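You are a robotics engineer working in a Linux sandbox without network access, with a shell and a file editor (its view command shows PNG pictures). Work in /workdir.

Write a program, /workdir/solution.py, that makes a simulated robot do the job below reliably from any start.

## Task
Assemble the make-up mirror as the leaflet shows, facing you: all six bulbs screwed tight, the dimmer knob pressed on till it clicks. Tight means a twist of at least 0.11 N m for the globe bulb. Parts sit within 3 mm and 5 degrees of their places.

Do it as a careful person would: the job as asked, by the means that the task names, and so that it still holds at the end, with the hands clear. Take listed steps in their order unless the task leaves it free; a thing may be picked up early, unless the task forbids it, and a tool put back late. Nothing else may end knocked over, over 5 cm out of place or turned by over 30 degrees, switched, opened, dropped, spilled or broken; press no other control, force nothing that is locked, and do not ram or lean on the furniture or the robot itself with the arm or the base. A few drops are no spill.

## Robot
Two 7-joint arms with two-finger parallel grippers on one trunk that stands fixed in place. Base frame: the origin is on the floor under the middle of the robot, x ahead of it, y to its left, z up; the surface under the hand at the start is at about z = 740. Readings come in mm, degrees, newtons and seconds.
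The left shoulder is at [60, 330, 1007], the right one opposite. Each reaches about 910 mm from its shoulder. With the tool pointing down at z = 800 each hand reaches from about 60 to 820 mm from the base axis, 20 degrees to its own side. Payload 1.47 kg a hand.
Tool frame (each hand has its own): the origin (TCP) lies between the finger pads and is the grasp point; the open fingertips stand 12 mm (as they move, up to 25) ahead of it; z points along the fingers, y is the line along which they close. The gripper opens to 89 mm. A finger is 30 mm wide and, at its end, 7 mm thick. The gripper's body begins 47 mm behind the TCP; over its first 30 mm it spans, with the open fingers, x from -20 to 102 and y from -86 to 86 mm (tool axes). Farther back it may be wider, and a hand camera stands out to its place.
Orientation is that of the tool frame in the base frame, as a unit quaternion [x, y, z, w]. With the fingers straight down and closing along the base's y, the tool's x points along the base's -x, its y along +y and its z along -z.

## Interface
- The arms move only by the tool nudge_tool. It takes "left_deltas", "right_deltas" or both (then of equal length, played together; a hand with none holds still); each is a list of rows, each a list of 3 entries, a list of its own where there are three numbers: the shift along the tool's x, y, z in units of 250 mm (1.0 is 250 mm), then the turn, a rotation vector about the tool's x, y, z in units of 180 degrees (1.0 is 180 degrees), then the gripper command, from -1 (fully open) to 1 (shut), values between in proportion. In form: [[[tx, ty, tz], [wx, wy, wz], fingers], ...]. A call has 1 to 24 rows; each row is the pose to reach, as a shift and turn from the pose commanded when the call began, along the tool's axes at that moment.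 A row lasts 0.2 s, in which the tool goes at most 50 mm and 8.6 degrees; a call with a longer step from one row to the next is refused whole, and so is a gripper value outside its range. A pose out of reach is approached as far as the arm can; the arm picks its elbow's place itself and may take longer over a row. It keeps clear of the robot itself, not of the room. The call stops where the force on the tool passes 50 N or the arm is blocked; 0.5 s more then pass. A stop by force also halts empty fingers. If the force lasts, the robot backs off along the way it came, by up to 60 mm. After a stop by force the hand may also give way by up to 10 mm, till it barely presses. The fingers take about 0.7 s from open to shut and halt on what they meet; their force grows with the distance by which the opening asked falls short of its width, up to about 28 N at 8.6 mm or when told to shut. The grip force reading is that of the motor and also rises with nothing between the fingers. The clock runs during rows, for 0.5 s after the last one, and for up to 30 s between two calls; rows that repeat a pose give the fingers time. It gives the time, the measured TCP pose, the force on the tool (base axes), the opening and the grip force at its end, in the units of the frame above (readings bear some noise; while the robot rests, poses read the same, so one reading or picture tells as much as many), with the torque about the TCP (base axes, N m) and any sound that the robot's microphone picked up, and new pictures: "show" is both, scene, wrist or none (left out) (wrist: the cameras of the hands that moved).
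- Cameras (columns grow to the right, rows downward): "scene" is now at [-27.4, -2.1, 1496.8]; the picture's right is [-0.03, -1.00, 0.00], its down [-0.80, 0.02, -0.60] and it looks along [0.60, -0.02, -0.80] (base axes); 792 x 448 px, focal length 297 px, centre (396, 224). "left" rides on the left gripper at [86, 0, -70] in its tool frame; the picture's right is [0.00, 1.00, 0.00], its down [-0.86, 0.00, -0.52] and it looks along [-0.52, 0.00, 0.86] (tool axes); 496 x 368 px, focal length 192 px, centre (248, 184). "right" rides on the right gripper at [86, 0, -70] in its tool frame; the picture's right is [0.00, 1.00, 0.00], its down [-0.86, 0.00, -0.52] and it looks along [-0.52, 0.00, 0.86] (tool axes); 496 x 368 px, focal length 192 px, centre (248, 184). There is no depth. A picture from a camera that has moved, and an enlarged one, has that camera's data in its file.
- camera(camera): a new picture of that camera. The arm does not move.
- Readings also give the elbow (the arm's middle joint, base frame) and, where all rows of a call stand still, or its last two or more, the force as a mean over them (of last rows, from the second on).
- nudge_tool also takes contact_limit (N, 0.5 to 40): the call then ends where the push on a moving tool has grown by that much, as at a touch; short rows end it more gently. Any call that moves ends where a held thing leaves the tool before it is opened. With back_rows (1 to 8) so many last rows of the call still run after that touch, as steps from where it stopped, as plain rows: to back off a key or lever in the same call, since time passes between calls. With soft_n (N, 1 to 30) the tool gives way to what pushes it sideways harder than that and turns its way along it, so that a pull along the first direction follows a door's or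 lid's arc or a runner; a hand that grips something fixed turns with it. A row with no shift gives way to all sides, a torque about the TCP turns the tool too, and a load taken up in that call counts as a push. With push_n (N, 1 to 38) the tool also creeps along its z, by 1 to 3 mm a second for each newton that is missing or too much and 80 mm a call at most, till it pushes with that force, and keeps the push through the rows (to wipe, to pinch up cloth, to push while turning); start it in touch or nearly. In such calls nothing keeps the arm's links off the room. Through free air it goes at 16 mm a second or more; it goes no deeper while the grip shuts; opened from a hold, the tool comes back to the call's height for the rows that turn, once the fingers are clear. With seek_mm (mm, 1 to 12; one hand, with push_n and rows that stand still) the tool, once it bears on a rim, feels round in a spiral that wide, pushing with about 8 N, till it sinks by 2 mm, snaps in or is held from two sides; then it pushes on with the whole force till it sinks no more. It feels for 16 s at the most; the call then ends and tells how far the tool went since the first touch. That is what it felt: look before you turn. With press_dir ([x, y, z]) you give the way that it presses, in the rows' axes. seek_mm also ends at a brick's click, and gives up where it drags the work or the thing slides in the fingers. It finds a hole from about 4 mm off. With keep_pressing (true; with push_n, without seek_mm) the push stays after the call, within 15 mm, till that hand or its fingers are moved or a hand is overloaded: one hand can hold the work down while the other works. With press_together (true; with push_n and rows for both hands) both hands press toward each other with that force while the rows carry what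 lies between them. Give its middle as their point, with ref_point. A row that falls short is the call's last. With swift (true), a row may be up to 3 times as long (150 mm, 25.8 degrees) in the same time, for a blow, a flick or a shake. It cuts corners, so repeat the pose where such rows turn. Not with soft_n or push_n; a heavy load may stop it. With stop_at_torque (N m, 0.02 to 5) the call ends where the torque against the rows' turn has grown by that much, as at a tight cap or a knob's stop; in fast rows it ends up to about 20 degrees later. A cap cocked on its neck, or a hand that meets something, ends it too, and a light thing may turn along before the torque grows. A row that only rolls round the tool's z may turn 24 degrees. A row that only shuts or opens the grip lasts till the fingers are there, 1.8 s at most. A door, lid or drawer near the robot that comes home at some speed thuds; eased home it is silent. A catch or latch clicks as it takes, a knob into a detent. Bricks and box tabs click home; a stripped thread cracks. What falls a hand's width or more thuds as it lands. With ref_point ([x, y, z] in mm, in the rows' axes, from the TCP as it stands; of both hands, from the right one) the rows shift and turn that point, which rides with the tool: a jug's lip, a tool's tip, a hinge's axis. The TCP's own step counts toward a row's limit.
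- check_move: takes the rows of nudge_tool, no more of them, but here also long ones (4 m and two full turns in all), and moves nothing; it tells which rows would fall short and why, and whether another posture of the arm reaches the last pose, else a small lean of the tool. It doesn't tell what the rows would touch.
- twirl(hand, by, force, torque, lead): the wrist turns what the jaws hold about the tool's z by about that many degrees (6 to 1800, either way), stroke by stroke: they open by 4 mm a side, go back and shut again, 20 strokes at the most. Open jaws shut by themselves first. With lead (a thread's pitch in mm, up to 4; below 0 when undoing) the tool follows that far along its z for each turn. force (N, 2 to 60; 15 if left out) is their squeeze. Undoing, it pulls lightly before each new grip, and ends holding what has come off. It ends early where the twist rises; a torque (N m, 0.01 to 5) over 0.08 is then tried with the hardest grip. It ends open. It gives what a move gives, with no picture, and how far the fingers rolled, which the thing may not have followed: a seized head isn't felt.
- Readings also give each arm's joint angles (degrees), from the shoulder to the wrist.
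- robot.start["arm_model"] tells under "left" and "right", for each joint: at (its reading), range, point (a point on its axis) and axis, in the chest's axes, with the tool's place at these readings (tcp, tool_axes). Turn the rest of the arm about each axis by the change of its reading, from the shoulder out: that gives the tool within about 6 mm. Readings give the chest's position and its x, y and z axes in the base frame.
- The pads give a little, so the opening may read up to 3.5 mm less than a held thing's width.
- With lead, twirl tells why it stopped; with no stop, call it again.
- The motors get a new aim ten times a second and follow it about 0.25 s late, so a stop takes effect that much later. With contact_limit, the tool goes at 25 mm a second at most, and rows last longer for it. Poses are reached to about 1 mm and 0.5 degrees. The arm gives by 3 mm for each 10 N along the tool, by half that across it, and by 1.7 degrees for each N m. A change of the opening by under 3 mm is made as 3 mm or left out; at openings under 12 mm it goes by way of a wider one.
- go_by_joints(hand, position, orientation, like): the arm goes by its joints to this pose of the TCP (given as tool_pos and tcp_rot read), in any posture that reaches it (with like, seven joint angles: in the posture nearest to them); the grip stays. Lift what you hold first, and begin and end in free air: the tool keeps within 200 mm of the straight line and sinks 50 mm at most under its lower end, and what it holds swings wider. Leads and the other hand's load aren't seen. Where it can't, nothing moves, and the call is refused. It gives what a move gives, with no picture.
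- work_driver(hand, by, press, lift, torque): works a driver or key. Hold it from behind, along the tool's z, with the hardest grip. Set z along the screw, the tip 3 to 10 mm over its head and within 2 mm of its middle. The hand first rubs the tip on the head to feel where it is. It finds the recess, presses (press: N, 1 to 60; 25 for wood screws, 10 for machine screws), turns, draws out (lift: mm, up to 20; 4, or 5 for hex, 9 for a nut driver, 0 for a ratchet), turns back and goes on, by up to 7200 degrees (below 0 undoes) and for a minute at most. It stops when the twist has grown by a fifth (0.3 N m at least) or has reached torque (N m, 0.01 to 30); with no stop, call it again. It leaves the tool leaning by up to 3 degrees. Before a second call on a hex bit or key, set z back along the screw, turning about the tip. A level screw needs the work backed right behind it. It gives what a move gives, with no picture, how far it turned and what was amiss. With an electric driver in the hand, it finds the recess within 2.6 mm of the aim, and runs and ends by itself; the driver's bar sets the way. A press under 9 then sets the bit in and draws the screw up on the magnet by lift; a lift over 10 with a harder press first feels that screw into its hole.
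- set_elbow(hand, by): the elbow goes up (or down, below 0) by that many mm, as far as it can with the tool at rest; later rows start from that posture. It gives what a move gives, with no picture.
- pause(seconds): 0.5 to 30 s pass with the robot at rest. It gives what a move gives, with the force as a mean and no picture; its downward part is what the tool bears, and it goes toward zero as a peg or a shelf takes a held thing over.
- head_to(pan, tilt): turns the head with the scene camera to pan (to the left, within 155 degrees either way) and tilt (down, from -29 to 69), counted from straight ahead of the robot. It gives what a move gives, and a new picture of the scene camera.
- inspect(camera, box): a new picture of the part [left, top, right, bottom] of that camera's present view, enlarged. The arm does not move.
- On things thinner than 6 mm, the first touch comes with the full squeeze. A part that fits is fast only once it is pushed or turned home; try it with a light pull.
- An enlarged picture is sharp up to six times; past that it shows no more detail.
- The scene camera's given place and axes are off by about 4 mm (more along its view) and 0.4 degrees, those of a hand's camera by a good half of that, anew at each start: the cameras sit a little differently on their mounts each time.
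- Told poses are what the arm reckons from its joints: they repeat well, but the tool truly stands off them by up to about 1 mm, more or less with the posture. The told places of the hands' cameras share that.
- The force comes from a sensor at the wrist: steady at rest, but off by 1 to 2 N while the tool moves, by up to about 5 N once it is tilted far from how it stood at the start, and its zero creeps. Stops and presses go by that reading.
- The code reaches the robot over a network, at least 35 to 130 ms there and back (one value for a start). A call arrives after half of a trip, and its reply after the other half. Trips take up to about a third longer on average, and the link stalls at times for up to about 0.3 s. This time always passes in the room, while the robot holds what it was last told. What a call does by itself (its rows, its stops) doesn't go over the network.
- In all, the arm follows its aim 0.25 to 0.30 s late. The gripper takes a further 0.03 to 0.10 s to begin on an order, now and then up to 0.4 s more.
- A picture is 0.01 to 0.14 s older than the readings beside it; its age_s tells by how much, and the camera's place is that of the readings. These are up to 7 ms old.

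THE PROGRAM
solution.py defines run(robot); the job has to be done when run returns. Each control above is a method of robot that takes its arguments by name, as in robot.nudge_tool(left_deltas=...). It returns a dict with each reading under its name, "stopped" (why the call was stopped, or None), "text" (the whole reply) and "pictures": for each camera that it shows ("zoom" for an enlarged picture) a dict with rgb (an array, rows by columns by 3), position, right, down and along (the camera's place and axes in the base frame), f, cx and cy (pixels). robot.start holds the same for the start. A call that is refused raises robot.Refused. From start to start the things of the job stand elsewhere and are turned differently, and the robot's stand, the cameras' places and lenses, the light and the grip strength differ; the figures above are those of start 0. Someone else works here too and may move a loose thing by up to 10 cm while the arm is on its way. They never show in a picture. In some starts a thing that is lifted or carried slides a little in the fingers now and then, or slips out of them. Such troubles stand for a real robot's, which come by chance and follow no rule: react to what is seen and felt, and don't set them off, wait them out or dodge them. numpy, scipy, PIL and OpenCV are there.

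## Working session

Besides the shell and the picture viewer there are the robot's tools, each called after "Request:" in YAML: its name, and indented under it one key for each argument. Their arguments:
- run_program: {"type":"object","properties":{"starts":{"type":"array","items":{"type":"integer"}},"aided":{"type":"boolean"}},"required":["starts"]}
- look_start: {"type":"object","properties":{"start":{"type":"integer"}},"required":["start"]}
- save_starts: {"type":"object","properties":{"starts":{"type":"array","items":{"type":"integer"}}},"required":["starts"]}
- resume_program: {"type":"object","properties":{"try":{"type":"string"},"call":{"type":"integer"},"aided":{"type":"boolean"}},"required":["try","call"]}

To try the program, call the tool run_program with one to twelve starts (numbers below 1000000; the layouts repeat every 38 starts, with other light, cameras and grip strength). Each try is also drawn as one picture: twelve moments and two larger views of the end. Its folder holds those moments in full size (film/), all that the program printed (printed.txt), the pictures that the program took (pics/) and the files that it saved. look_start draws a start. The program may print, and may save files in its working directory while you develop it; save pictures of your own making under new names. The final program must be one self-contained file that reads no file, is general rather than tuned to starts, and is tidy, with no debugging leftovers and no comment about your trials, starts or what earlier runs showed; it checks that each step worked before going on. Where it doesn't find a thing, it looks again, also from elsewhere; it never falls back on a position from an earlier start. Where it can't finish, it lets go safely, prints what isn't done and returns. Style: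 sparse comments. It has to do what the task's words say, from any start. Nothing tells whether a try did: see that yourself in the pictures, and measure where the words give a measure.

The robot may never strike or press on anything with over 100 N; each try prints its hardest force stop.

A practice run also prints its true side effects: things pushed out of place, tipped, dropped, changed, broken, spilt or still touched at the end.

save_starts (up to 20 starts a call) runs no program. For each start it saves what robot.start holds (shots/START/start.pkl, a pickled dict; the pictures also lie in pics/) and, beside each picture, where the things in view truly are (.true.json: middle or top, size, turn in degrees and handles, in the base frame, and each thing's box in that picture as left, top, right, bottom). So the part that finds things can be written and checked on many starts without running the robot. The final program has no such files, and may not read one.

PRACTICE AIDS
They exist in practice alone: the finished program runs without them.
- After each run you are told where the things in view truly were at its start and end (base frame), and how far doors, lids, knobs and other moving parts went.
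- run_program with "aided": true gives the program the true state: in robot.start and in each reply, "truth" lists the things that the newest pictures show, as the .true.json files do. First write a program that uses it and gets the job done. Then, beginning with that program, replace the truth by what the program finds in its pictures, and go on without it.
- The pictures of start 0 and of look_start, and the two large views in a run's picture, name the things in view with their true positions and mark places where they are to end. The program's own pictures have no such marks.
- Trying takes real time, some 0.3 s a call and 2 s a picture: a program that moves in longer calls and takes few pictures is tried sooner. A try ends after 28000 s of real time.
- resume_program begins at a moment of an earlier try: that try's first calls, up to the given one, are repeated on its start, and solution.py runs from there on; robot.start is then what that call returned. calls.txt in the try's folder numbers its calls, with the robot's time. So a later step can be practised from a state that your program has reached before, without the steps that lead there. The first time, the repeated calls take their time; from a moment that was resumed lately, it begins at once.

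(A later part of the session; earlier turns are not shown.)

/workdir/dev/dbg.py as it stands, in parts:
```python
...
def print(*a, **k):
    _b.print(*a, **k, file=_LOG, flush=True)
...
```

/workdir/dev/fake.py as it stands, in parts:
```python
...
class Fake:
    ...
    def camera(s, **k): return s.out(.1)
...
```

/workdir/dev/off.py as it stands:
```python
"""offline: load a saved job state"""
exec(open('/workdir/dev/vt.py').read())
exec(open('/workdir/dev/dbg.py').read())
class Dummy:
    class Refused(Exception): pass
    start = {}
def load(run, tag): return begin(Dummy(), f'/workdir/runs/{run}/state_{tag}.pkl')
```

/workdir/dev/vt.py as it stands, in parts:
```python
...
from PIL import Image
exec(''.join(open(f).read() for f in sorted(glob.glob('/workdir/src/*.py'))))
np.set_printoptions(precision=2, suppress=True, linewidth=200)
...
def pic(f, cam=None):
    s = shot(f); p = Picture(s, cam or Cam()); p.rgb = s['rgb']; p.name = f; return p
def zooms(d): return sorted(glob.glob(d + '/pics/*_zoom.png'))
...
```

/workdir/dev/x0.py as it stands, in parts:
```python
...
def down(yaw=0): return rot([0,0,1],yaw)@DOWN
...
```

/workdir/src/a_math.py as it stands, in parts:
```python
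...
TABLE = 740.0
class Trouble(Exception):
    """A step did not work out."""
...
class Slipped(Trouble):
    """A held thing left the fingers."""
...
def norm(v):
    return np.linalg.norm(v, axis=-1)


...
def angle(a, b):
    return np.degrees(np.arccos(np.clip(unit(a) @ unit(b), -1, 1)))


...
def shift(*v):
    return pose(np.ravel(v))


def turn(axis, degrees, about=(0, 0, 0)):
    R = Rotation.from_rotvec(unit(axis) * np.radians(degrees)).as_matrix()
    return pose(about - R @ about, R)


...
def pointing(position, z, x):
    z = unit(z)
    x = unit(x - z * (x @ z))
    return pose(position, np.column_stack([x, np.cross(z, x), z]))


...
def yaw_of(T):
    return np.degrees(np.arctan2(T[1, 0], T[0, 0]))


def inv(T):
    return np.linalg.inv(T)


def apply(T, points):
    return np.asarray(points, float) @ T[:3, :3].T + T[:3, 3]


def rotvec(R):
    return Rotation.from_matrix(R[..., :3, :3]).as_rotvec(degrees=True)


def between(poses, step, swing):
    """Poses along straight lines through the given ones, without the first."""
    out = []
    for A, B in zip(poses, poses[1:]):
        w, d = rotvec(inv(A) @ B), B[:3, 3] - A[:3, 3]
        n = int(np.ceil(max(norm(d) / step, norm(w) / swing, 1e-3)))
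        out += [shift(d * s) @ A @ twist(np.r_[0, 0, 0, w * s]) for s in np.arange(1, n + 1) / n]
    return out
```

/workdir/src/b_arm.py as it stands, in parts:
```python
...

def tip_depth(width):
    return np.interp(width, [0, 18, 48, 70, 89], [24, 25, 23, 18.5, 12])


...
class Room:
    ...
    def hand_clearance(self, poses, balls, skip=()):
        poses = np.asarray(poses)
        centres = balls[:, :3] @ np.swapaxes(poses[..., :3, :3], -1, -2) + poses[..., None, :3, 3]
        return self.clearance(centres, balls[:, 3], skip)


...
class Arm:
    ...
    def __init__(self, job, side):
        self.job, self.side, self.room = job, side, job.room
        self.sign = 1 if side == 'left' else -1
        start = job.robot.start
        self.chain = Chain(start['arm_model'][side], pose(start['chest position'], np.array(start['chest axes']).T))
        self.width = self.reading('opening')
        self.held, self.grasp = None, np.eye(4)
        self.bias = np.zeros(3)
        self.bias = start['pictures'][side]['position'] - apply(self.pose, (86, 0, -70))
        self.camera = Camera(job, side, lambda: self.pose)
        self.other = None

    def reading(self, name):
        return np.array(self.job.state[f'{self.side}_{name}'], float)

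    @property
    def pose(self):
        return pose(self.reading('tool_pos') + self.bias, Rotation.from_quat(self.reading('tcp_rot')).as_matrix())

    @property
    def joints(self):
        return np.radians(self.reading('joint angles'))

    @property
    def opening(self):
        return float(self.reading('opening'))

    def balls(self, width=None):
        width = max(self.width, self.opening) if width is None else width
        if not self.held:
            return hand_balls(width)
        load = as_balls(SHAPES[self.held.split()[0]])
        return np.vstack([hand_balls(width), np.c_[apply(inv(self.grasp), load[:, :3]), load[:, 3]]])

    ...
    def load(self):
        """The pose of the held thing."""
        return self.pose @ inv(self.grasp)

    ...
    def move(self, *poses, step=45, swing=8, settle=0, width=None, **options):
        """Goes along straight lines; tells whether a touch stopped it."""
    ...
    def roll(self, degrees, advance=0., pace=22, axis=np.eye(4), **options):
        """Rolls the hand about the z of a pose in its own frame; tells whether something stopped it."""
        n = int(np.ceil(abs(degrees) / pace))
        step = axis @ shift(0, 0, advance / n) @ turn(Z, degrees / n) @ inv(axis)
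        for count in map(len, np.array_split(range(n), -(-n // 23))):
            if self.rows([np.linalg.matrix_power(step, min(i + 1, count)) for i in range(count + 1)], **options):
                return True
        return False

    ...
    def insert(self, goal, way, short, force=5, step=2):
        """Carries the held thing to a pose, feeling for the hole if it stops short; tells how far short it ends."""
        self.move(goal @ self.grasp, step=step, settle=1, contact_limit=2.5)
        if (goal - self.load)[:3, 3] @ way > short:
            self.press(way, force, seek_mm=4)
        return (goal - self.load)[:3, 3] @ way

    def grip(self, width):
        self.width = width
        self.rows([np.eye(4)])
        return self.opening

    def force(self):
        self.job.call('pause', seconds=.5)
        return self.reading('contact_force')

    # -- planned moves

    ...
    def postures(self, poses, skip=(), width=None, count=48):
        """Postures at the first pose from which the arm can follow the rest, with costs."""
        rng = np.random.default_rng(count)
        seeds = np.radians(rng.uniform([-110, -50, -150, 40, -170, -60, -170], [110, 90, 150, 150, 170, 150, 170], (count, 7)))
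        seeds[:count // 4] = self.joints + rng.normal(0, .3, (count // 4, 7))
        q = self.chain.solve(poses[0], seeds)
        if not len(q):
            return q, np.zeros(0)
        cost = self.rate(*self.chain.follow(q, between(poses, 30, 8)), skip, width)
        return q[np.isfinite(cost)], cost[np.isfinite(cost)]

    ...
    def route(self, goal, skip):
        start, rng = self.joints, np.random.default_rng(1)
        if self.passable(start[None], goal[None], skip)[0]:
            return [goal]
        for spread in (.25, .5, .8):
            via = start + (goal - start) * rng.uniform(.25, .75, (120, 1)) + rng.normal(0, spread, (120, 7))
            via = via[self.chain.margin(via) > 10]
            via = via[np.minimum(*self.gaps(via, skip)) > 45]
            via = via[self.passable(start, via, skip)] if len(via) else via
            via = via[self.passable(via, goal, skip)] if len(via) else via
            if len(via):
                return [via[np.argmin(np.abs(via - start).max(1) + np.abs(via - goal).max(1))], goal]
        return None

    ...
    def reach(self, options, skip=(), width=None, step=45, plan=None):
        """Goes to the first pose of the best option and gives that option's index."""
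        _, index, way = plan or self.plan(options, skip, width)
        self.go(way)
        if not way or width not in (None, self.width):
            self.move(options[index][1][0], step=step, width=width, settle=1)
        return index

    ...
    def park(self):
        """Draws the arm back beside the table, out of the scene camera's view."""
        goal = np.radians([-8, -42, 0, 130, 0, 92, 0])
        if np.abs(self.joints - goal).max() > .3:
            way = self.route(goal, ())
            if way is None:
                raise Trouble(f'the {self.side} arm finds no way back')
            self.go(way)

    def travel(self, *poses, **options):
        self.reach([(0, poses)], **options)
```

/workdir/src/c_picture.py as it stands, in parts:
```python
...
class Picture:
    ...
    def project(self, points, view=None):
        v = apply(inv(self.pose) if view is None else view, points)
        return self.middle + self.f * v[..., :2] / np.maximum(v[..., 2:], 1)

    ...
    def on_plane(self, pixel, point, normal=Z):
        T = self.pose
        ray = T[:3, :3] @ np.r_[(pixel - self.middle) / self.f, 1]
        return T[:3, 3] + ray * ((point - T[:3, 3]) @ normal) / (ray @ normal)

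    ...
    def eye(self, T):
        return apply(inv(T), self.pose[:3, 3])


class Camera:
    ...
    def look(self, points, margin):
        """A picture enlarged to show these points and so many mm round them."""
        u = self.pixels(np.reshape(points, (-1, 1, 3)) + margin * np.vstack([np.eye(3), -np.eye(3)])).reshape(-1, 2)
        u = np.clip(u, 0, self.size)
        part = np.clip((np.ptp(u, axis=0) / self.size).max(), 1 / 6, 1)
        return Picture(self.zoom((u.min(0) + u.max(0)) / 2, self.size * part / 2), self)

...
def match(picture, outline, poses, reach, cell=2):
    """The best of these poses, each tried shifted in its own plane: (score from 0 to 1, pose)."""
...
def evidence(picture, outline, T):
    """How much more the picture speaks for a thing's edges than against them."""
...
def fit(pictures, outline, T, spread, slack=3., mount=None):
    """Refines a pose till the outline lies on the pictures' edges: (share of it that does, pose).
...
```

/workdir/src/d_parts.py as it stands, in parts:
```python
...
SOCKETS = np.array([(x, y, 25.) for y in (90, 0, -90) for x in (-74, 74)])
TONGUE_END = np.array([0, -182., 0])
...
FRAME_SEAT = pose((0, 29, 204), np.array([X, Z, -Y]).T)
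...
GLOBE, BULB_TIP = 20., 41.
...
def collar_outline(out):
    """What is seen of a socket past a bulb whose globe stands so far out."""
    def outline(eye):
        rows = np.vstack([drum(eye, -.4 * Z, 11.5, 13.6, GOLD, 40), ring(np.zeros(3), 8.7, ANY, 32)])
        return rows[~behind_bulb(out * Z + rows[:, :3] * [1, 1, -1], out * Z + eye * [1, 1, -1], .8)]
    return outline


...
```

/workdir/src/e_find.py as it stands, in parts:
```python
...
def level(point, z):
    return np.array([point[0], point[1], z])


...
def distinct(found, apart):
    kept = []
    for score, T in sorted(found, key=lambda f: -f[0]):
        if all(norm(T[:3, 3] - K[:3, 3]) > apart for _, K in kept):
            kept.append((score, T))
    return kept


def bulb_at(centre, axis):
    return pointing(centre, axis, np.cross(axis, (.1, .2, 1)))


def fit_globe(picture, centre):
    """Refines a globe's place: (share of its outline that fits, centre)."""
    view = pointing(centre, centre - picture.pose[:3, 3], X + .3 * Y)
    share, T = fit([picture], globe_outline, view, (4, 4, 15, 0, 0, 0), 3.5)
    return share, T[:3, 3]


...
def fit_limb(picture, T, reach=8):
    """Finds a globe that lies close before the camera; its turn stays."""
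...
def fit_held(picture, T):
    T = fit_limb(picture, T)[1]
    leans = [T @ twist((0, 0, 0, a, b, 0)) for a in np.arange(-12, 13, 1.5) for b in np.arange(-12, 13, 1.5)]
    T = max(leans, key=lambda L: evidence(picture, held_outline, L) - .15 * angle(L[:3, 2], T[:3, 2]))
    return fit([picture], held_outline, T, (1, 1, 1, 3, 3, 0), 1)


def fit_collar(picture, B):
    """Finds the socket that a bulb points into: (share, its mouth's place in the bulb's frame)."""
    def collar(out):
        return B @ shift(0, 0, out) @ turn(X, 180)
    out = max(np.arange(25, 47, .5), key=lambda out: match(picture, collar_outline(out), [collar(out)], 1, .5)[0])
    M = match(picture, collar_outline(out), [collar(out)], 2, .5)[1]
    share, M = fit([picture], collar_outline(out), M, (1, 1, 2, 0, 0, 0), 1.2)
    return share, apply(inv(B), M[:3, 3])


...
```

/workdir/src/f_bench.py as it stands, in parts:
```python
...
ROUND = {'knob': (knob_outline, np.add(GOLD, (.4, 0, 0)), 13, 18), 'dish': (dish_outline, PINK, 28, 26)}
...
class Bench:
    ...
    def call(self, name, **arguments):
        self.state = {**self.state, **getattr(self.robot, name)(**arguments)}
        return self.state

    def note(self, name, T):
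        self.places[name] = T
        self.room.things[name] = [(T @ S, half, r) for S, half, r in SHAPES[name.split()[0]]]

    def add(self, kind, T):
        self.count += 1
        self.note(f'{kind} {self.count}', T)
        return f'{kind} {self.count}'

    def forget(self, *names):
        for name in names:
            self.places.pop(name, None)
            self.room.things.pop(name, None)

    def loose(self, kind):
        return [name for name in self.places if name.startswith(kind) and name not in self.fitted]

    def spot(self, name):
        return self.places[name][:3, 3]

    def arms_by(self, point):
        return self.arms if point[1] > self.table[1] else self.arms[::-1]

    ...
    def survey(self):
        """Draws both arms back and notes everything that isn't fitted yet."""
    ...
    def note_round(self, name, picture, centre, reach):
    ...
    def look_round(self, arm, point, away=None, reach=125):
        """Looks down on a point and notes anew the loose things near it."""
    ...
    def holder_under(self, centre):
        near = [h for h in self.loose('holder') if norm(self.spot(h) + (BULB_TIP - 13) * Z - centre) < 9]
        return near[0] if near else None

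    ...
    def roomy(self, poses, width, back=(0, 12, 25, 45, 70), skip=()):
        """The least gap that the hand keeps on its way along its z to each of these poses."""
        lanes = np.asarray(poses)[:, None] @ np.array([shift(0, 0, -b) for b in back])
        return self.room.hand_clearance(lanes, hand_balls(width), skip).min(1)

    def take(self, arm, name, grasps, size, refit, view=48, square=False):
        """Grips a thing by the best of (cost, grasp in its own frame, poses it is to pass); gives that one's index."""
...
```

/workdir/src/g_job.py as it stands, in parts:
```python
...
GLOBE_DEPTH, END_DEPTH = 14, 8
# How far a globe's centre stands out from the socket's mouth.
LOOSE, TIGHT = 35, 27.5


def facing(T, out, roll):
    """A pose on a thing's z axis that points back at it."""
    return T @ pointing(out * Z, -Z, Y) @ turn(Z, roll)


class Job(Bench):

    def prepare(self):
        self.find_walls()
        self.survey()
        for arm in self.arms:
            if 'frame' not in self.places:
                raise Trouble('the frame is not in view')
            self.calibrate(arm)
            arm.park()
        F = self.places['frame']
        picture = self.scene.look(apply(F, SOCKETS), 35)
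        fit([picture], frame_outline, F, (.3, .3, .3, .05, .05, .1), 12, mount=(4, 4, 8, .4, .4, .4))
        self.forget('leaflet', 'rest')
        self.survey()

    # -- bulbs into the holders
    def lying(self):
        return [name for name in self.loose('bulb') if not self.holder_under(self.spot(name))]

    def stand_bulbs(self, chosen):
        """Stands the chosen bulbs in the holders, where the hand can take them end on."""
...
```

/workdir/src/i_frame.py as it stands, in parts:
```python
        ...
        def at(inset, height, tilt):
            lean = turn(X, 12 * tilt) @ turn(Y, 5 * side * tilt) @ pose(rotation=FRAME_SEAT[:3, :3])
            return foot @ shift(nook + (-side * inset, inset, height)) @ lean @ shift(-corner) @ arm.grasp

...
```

```bash
cd /workdir && cat > src/j_bulbs.py <<'E'

    # -- 5: the bulbs

    def fetch_bulb(self, arm, name):
        """Takes a standing bulb end on and draws it out of its holder."""
        floor = self.spot(self.holder_under(self.spot(name))) - 13 * Z

        def refit(picture, T):
            share, centre = fit_globe(picture, match(picture, globe_outline, [shift(T[:3, 3])], 12, 1)[1][:3, 3])
            leans = norm((centre - floor)[:2]) > 3.5
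            return share, pointing(centre, floor - centre if leans else -Z, T[:3, 0])

        self.note(name, bulb_at(level(self.spot(name), floor[2] + BULB_TIP), -Z))
        grasps = [(0, turn(Z, roll) @ shift(0, 0, -END_DEPTH), None) for roll in range(0, 360, 15)]
        self.take(arm, name, grasps, 2 * GLOBE, refit, square=True)
        arm.move(arm.pose @ shift(0, 0, -20), arm.pose @ shift(0, 0, -70), step=20, settle=1)

    def check_bulb(self, arm):
        """Looks how a bulb held end on sits in the fingers."""
        picture = arm.camera.look(apply(arm.load, [0 * Z, 22 * Z]), 27)
        share, B = fit_held(picture, arm.load)
        if abs(arm.opening - 2 * GLOBE + 1.5) > 5:
            raise Slipped('the bulb left the fingers')
        if share < .45:
            raise Trouble('the bulb is not seen in the fingers')
        arm.grasp = inv(pointing(B[:3, 3], B[:3, 2], arm.pose[:3, 0])) @ arm.pose

    def socket(self, k, mouth=None):
        """A socket's pose; a seen mouth tells how the frame leans in its slot."""
        if mouth is None:
            return self.places['frame'] @ shift(SOCKETS[k])
        M = self.places['foot'] @ FRAME_SEAT @ shift(SOCKETS[k])
        lean = np.degrees((apply(inv(M), mouth)[2] + 1) / (SOCKETS[k] - TONGUE_END)[1])
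        M = pose(mouth, (M @ turn(X, np.clip(lean, -2.3, 2.3)))[:3, :3])
        self.note('frame', M @ shift(-SOCKETS[k]))
        return M

    def face_socket(self, arm, k, grasp, width=None):
        """Brings the hand before a socket, with room for long strokes; gives their first roll and their span."""
        M, rolls = self.socket(k), np.arange(0, 675, 15)
        gaps = self.roomy([facing(M, TIGHT + END_DEPTH, roll) for roll in rolls], 50, skip=('frame', lit(k)))
        sweeps = [(first, span, gaps[(rolls >= first) & (rolls <= first + span)].min())
                  for span in (300, 255, 210, 165) for first in rolls[:24]]
        ways = [(3000 / span + max(0, 12 - gap) / 3 if gap > 4 else np.inf,
                 [facing(M, out, first + roll) @ grasp for out, roll in ((85, 0), (LOOSE, 0), (LOOSE, span / 2), (TIGHT, span))])
                for first, span, gap in sweeps]
        return sweeps[arm.reach(ways, width=width)][:2]

    def see_socket(self, arm, k):
        M = self.socket(k)
        picture = arm.camera.look(M[:3, 3], 32)
        M = match(picture, mouth_outline, [M @ shift(0, 0, out) for out in (0, -6, 6, -12, 12)], 12, 1)[1]
        share, M = fit([picture], mouth_outline, M, (4, 4, 6, 0, 0, 0), 1.5)
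        if share < .55:
            raise Trouble('a socket is not where it was')
        return self.socket(k, M[:3, 3])

    def standing_out(self, arm):
        """How far the held globe is seen to stand out from the socket."""
        share, out = fit_collar(arm.camera.look(apply(arm.load, LOOSE * Z), 26), arm.load)
        return out if share > .5 else np.nan

    def start_thread(self, arm, k, first, span):
        """Sets the held bulb into a socket and turns it till the thread holds it against a light pull."""
        for push in (1, 1.5, 2, 2.5):
            M = self.see_socket(arm, k)
            self.check_bulb(arm)
            axis = inv(arm.grasp)
            arm.move(facing(M, 44, first) @ arm.grasp, step=15, settle=1)
            arm.move(facing(M, LOOSE - push, first) @ arm.grasp, step=1.5, settle=1, contact_limit=4)
            if not self.standing_out(arm) > LOOSE + 1.5:
                start = arm.pose
                cocked = arm.roll(span, span * LEAD, 8, axis, stop_at_torque=.12)
                before, turned = self.standing_out(arm), rolled(start, arm.pose)
                if not cocked:
                    resisted = arm.move(arm.pose @ shift(0, 0, -2.5), step=1.25, settle=1, contact_limit=4)
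                    if resisted or self.standing_out(arm) < before + 1.2:
                        return turned
                arm.roll(-turned, -turned * LEAD, 8, axis)
            if arm.move(facing(M, 50, first) @ arm.grasp, step=2, contact_limit=4):
                return 0
            arm.move(facing(M, 85, first) @ arm.grasp, settle=1)
        raise Trouble('a bulb does not catch in its socket')

    def regrip(self, arm, k, first, aim):
        """Shuts the open fingers on a globe that sits in its socket."""
        out = max(TIGHT, LOOSE - self.turned[k] * LEAD)
        B = facing(self.socket(k), out, first)
        share, B = fit_limb(arm.camera.look(B[:3, 3], 34), B, 12)
        if share < .55:
            raise Trouble('a bulb is not seen in its socket')
        B = facing(self.socket(k, apply(B, out * Z)), out, first)
        self.note(lit(k), B)
        arm.move(B @ shift(-aim), step=15, settle=1)
        idle = arm.twist
        if abs(arm.grip(0) - 2 * GLOBE + 1.5) > 4:
            raise Trouble('the fingers missed a bulb')
        return idle

    def tighten(self, arm, k, first, span, aim):
        """Turns a started bulb stroke by stroke, at last in small steps, till it holds the twist."""
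        seated = self.turned[k] > FREE_TURNS + 150
        for _ in range(14):
            idle, start = self.regrip(arm, k, first, aim), arm.pose
            for pace, end in ((22, min(span, FREE_TURNS - self.turned[k])), (8, span)):
                rest = end - rolled(start, arm.pose)
                if rest > 2 * pace and not seated:
                    seated = arm.roll(rest, rest * LEAD, pace, stop_at_torque=.12)
            steps = 0
            while seated and rolled(start, arm.pose) < span and idle - arm.twist < TWIST:
                arm.roll(3, pace=3)
                steps += 1
                seated = steps < 3 or idle - arm.twist > .06
            held, turned = arm.twist, rolled(start, arm.pose)
            self.turned[k] += turned
            arm.grip(49)
            if arm.twist - held > TWIST - .02 and self.turned[k] > FREE_TURNS:
                self.tight.add(k)
                return arm.move(arm.pose @ shift(0, 0, -65), step=25)
            seated = seated or arm.twist - held > .09
            arm.roll(-turned)
        raise Trouble('a bulb does not come tight')

    def fit_bulb(self):
        """Screws in one more bulb."""
        for k in set(self.turned) - self.tight:
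            arm = self.arms[k % 2]
            arm.other.park()
            return self.tighten(arm, k, *self.face_socket(arm, k, shift(0, 0, -END_DEPTH), 49), END_DEPTH * Z)
        name = self.next_bulb()
        arm = self.arms_by(self.spot(name))[0]
        k = max(set(range(6)) - self.tight, key=lambda k: (self.arms[k % 2] is arm, k))
        self.fetch_bulb(arm, name)
        first, span = self.face_socket(arm, k, arm.grasp)
        start = facing(self.socket(k), 0, first)
        self.turned[k] = self.start_thread(arm, k, first, span)
        self.fitted.add(lit(k))
        arm.grip(49)
        arm.held = None
        arm.roll(-rolled(start, arm.pose))
        self.tighten(arm, k, first, span, inv(arm.grasp)[1, 3] * Y + END_DEPTH * Z)

    def next_bulb(self):
        """The name of a bulb that stands in a holder and has been looked at."""
        for _ in range(6):
            if not self.loose('bulb'):
                self.search('bulb')
            standing = [name for name in self.loose('bulb') if name not in self.lying()]
            if not standing:
                self.stand_bulbs(self.lying)
                continue
            name = min(standing, key=lambda n: (self.arms_by(self.spot(n))[0].parked, self.spot(n)[0]))
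            arm = self.arms_by(self.spot(name))[0]
            arm.other.park()
            if name in self.seen:
                return name
            self.look_round(arm, self.spot(name))
        raise Trouble('no bulb can be taken end on')
E
cat > src/k_run.py <<'E'

    # -- setbacks

    def search(self, kind):
        """Looks for a missing thing with the scene camera, then with the hands' cameras."""
        self.survey()
        for arm in self.arms:
            for x, y in ((130, 380), (330, 380), (480, 160), (330, 130), (130, 130)):
                if self.loose(kind):
                    return
                point = self.table + (x, y * arm.sign, 0)
                try:
                    picture = self.look_round(arm, point, reach=190)
                except Cramped:
                    continue
                if kind in ROUND:
                    self.note_round(kind, picture, point, 190)
                elif kind != 'bulb':
                    self.note_large(kind, picture, point, 190)
            arm.park()
        if not self.loose(kind):
            raise Trouble(f'no {kind} is to be seen')

    def set_down(self, arm):
        """Puts the held thing back where it was taken, or failing that straight down."""
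        T = arm.source
        try:
            if arm.held == 'frame':
                return self.lay_frame(arm)
            if arm.held != 'foot':
                arm.travel(*[shift(0, 0, up) @ T @ arm.grasp for up in (60, 0)])
                arm.move(shift(0, 0, 17) @ T @ arm.grasp, step=20)
                if self.holder_under(T[:3, 3]):
                    arm.insert(T, -Z, 6)
        except Slipped:
            return
        except Trouble as trouble:
            print(f'Setback: {trouble}.')
        arm.move(shift(0, 0, TABLE - arm.pose[2, 3]) @ arm.pose, step=5, contact_limit=2.5)

    def clear_hand(self, arm):
        """Lets go of what the hand holds and draws it back from what is near."""
        if arm.held and arm.opening > 10:
            self.set_down(arm)
        arm.held = None
        if arm.width < arm.opening - 3:
            arm.grip(min(89, arm.opening + 10))
        if self.room.hand_clearance(arm.pose, arm.balls()) < 30:
            arm.move(arm.pose @ shift(0, 0, -65), step=15, contact_limit=15)

    def next_step(self):
        if not self.calibrated:
            return self.prepare
        for name, step in (('foot', self.turn_foot), ('knob', self.fit_knob), ('dish', self.fit_dish), ('frame', self.fit_frame)):
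            if name not in self.fitted:
                return step if name in self.places else lambda: self.search(name)
        return self.fit_bulb if len(self.tight) < 6 else None

    def work(self):
        """Takes the steps in their order; after a setback it clears the hands, looks again and goes on."""
        in_a_row, unsure = 0, False
        while in_a_row < 6 and self.setbacks < 25:
            try:
                if unsure:
                    for arm in self.arms:
                        self.clear_hand(arm)
                    self.survey()
                    unsure = False
                step = self.next_step()
                if step is None:
                    self.survey()
                    if self.next_step() is None:
                        return
                else:
                    step()
                    in_a_row = 0
            except (Trouble, self.robot.Refused) as trouble:
                print(f'Setback: {trouble}.')
                in_a_row, unsure, self.setbacks = in_a_row + 1, True, self.setbacks + 1

    def finish(self):
        for arm in self.arms:
            for act in (lambda: self.clear_hand(arm), arm.park):
                try:
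                    act()
                except (Trouble, self.robot.Refused) as trouble:
                    print(f'Setback: {trouble}.')
        undone = [f'the {name} is not in place' for name in ('foot', 'knob', 'dish', 'frame') if name not in self.fitted]
        undone += [f'{6 - len(self.tight)} of the bulbs are not tight'] * (len(self.tight) < 6)
        print('Not done: ' + '; '.join(undone) + '.' if undone else 'The mirror is assembled and all six bulbs are tight.')


def run(robot):
    job = Job(robot)
    try:
        job.work()
    finally:
        job.finish()
E
python3 - <<'E'
def sub(p, *pairs):
    p = '/workdir/src/' + p; s = open(p).read()
    for a, b in pairs:
        assert s.count(a) == 1, (p, a, s.count(a))
        s = s.replace(a, b)
    open(p, 'w').write(s)
sub('a_math.py', ('''def between(''', '''def rolled(A, B):
    """How far B is rolled on from A about their z."""
    return (yaw_of(inv(A) @ B) + 20) % 360 - 20


def between('''))
sub('b_arm.py', ("self.held, self.grasp = None, np.eye(4)", "self.held, self.grasp, self.source = None, np.eye(4), None"),
('''    def balls(self''', '''    @property
    def twist(self):
        return self.reading('torque') @ self.pose[:3, 2]

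    @property
    def parked(self):
        return np.abs(self.joints - PARKED).max() < .3

    def balls(self'''),
('''        goal = np.radians([-8, -42, 0, 130, 0, 92, 0])
        if np.abs(self.joints - goal).max() > .3:
            way = self.route(goal, ())''', '''        if not self.parked:
            way = self.route(PARKED, ())'''),
('''def tip_depth(''', '''PARKED = np.radians([-8, -42, 0, 130, 0, 92, 0])


def tip_depth('''),
("rng = np.random.default_rng(count)", "rng = np.random.default_rng(count + self.job.setbacks)"),
("np.random.default_rng(1)", "np.random.default_rng(1 + self.job.setbacks)"),
('''    def force(self):
        self.job.call('pause', seconds=.5)
        return self.reading('contact_force')

''', ''),
("n = int(np.ceil(abs(degrees) / pace))", "n = max(1, int(np.ceil(abs(degrees) / pace)))"))
sub('g_job.py', ('''LOOSE, TIGHT = 35, 27.5
''', '''LOOSE, TIGHT = 37.8, 29.5
# The thread's lead in mm a degree, the degrees for which it surely runs free, and the twist to reach in N m.
LEAD, FREE_TURNS, TWIST = 2.25 / 360, 760, .16


def lit(k):
    """The name of the bulb in a socket."""
    return f'bulb in socket {k}'
'''),
('''        self.forget('leaflet', 'rest')
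''', '''        self.forget('leaflet', 'rest')
        self.calibrated = True
'''),
('''            if 'frame' not in self.places:
                raise Trouble('the frame is not in view')
''', '''            if 'frame' not in self.places:
                self.search('frame')
'''))
sub('e_find.py', ('''def fit_collar(picture, B):
    """Finds the socket that a bulb points into: (share, its mouth's place in the bulb's frame)."""''', '''def fit_collar(picture, B):
    """Finds the socket that a bulb points into: (share of it that fits, how far the globe stands out)."""'''),
('''    share, M = fit([picture], collar_outline(out), M, (1, 1, 2, 0, 0, 0), 1.2)
    return share, apply(inv(B), M[:3, 3])
''', '''    share, M = fit([picture], collar_outline(out), M, (1, 1, 2, 0, 0, 0), 1.2)
    return share, apply(inv(B), picture.on_plane(picture.project(M[:3, 3]), B[:3, 3], B[:3, 0]))[2]
'''),
('''    T = max(leans, key=lambda L: evidence(picture, held_outline, L) - .15 * angle(L[:3, 2], T[:3, 2]))
    return fit([picture], held_outline, T, (1, 1, 1, 3, 3, 0), 1)
''', '''    tips = distinct([(evidence(picture, held_outline, L), L @ shift(40 * Z)) for L in leans], 2.5)[:4]
    found = [fit([picture], held_outline, L, (1, 1, 1, 3, 3, 0), 1) for L in [T] + [tip @ shift(-40 * Z) for _, tip in tips]]
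    return max(found, key=lambda f: f[0] - .004 * angle(f[1][:3, 2], T[:3, 2]))
'''))
E
cat > dev/t8.py <<'E'
exec(open('/workdir/dev/off.py').read())
job = load('023_start0', 'in'); arm = job.right; cam = arm.camera; ims = []
for f in ('023_start0/pics/250', '023_start0/pics/258', '023_start0/pics/260', *[x[5:-9] for x in zooms('runs/024_start0')[1:4:2]]):
    p = pic(f'runs/{f}_zoom.png', cam); H = p.told @ inv(cam.offset)
    for d in ((0,0,8,0,0,0), (3,0,4,5,-5,0), (-4,1,12,-8,3,0)):
        t = time.time(); s, B = fit_held(p, H @ twist(d)); print(f, f'{s:.2f}', (inv(H) @ B)[:3, 3], rotvec(inv(H) @ B), f'{time.time() - t:.2f}')
E
sed -i 's/^class Job(Bench):$/class Job(Bench):\n    setbacks = 0/' src/g_job.py; python3 dev/t8.py; sed -i '/^    setbacks = 0$/d' src/g_job.py
```

```text
023_start0/pics/250 0.74 [-1.49  0.65  8.84] [-0.35  0.95  0.  ] 0.49
023_start0/pics/250 0.55 [-1.65  0.63  8.86] [2.24 4.01 0.14] 0.48
023_start0/pics/250 0.68 [-1.71  0.65  8.93] [-0.23  1.46 -0.2 ] 0.48
023_start0/pics/258 0.88 [-0.87  0.59  8.74] [-0.28 -0.27 -0.  ] 0.48
023_start0/pics/258 0.89 [-0.86  0.57  8.73] [-0.33 -0.29 -0.26] 0.48
023_start0/pics/258 0.87 [-0.88  0.59  8.74] [-0.26 -0.26  0.07] 0.49
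023_start0/pics/260 0.93 [-0.92  0.59  8.75] [-0.3 -0.5 -0. ] 0.48
023_start0/pics/260 0.93 [-0.92  0.59  8.74] [-0.31 -0.5   0.07] 0.49
023_start0/pics/260 0.93 [-0.91  0.59  8.74] [-0.3  -0.53 -0.03] 0.49
024_start0/pics/251 0.77 [-0.85  0.68  8.13] [-2.53  0.84  0.  ] 0.49
024_start0/pics/251 0.77 [-0.87  0.68  8.14] [-2.56  0.88  0.01] 0.50
024_start0/pics/251 0.76 [-1.02  0.68  8.23] [-2.6   1.05 -0.04] 0.50
024_start0/pics/257 0.90 [-0.37  0.65  8.04] [-2.72  1.22 -0.02] 0.50
024_start0/pics/257 0.90 [-0.37  0.65  8.04] [-2.7   1.12 -0.01] 0.50
024_start0/pics/257 0.89 [-0.38  0.65  8.04] [-2.76  1.21  0.08] 0.49
```

```bash
cd /workdir; ls; ls src dev; wc -l src/*.py
```

```text
dev
pics
runs
shots
solution.py
src
start0
v
dev:
dbg.py
e10.py
e11.py
e12.py
e13.py
e14.py
e8.py
e9.py
fake.py
geo.py
geo2.py
geo3.py
k0.py
k1.py
lg.sh
log.sh
mk.sh
off.py
rect.py
sheet.py
t.py
t1.py
t2.py
t3.py
t4.py
t5.py
t6.py
t7.py
t8.py
t9.py
tab.py
top.py
vt.py
x0.py
x1.py

src:
a_math.py
b_arm.py
c_picture.py
d_parts.py
e_find.py
f_bench.py
g_job.py
h_foot.py
i_frame.py
j_bulbs.py
k_run.py
  103 src/a_math.py
  382 src/b_arm.py
  276 src/c_picture.py
  135 src/d_parts.py
  191 src/e_find.py
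  257 src/f_bench.py
  122 src/g_job.py
  147 src/h_foot.py
   99 src/i_frame.py
  158 src/j_bulbs.py
   98 src/k_run.py
 1968 total
```

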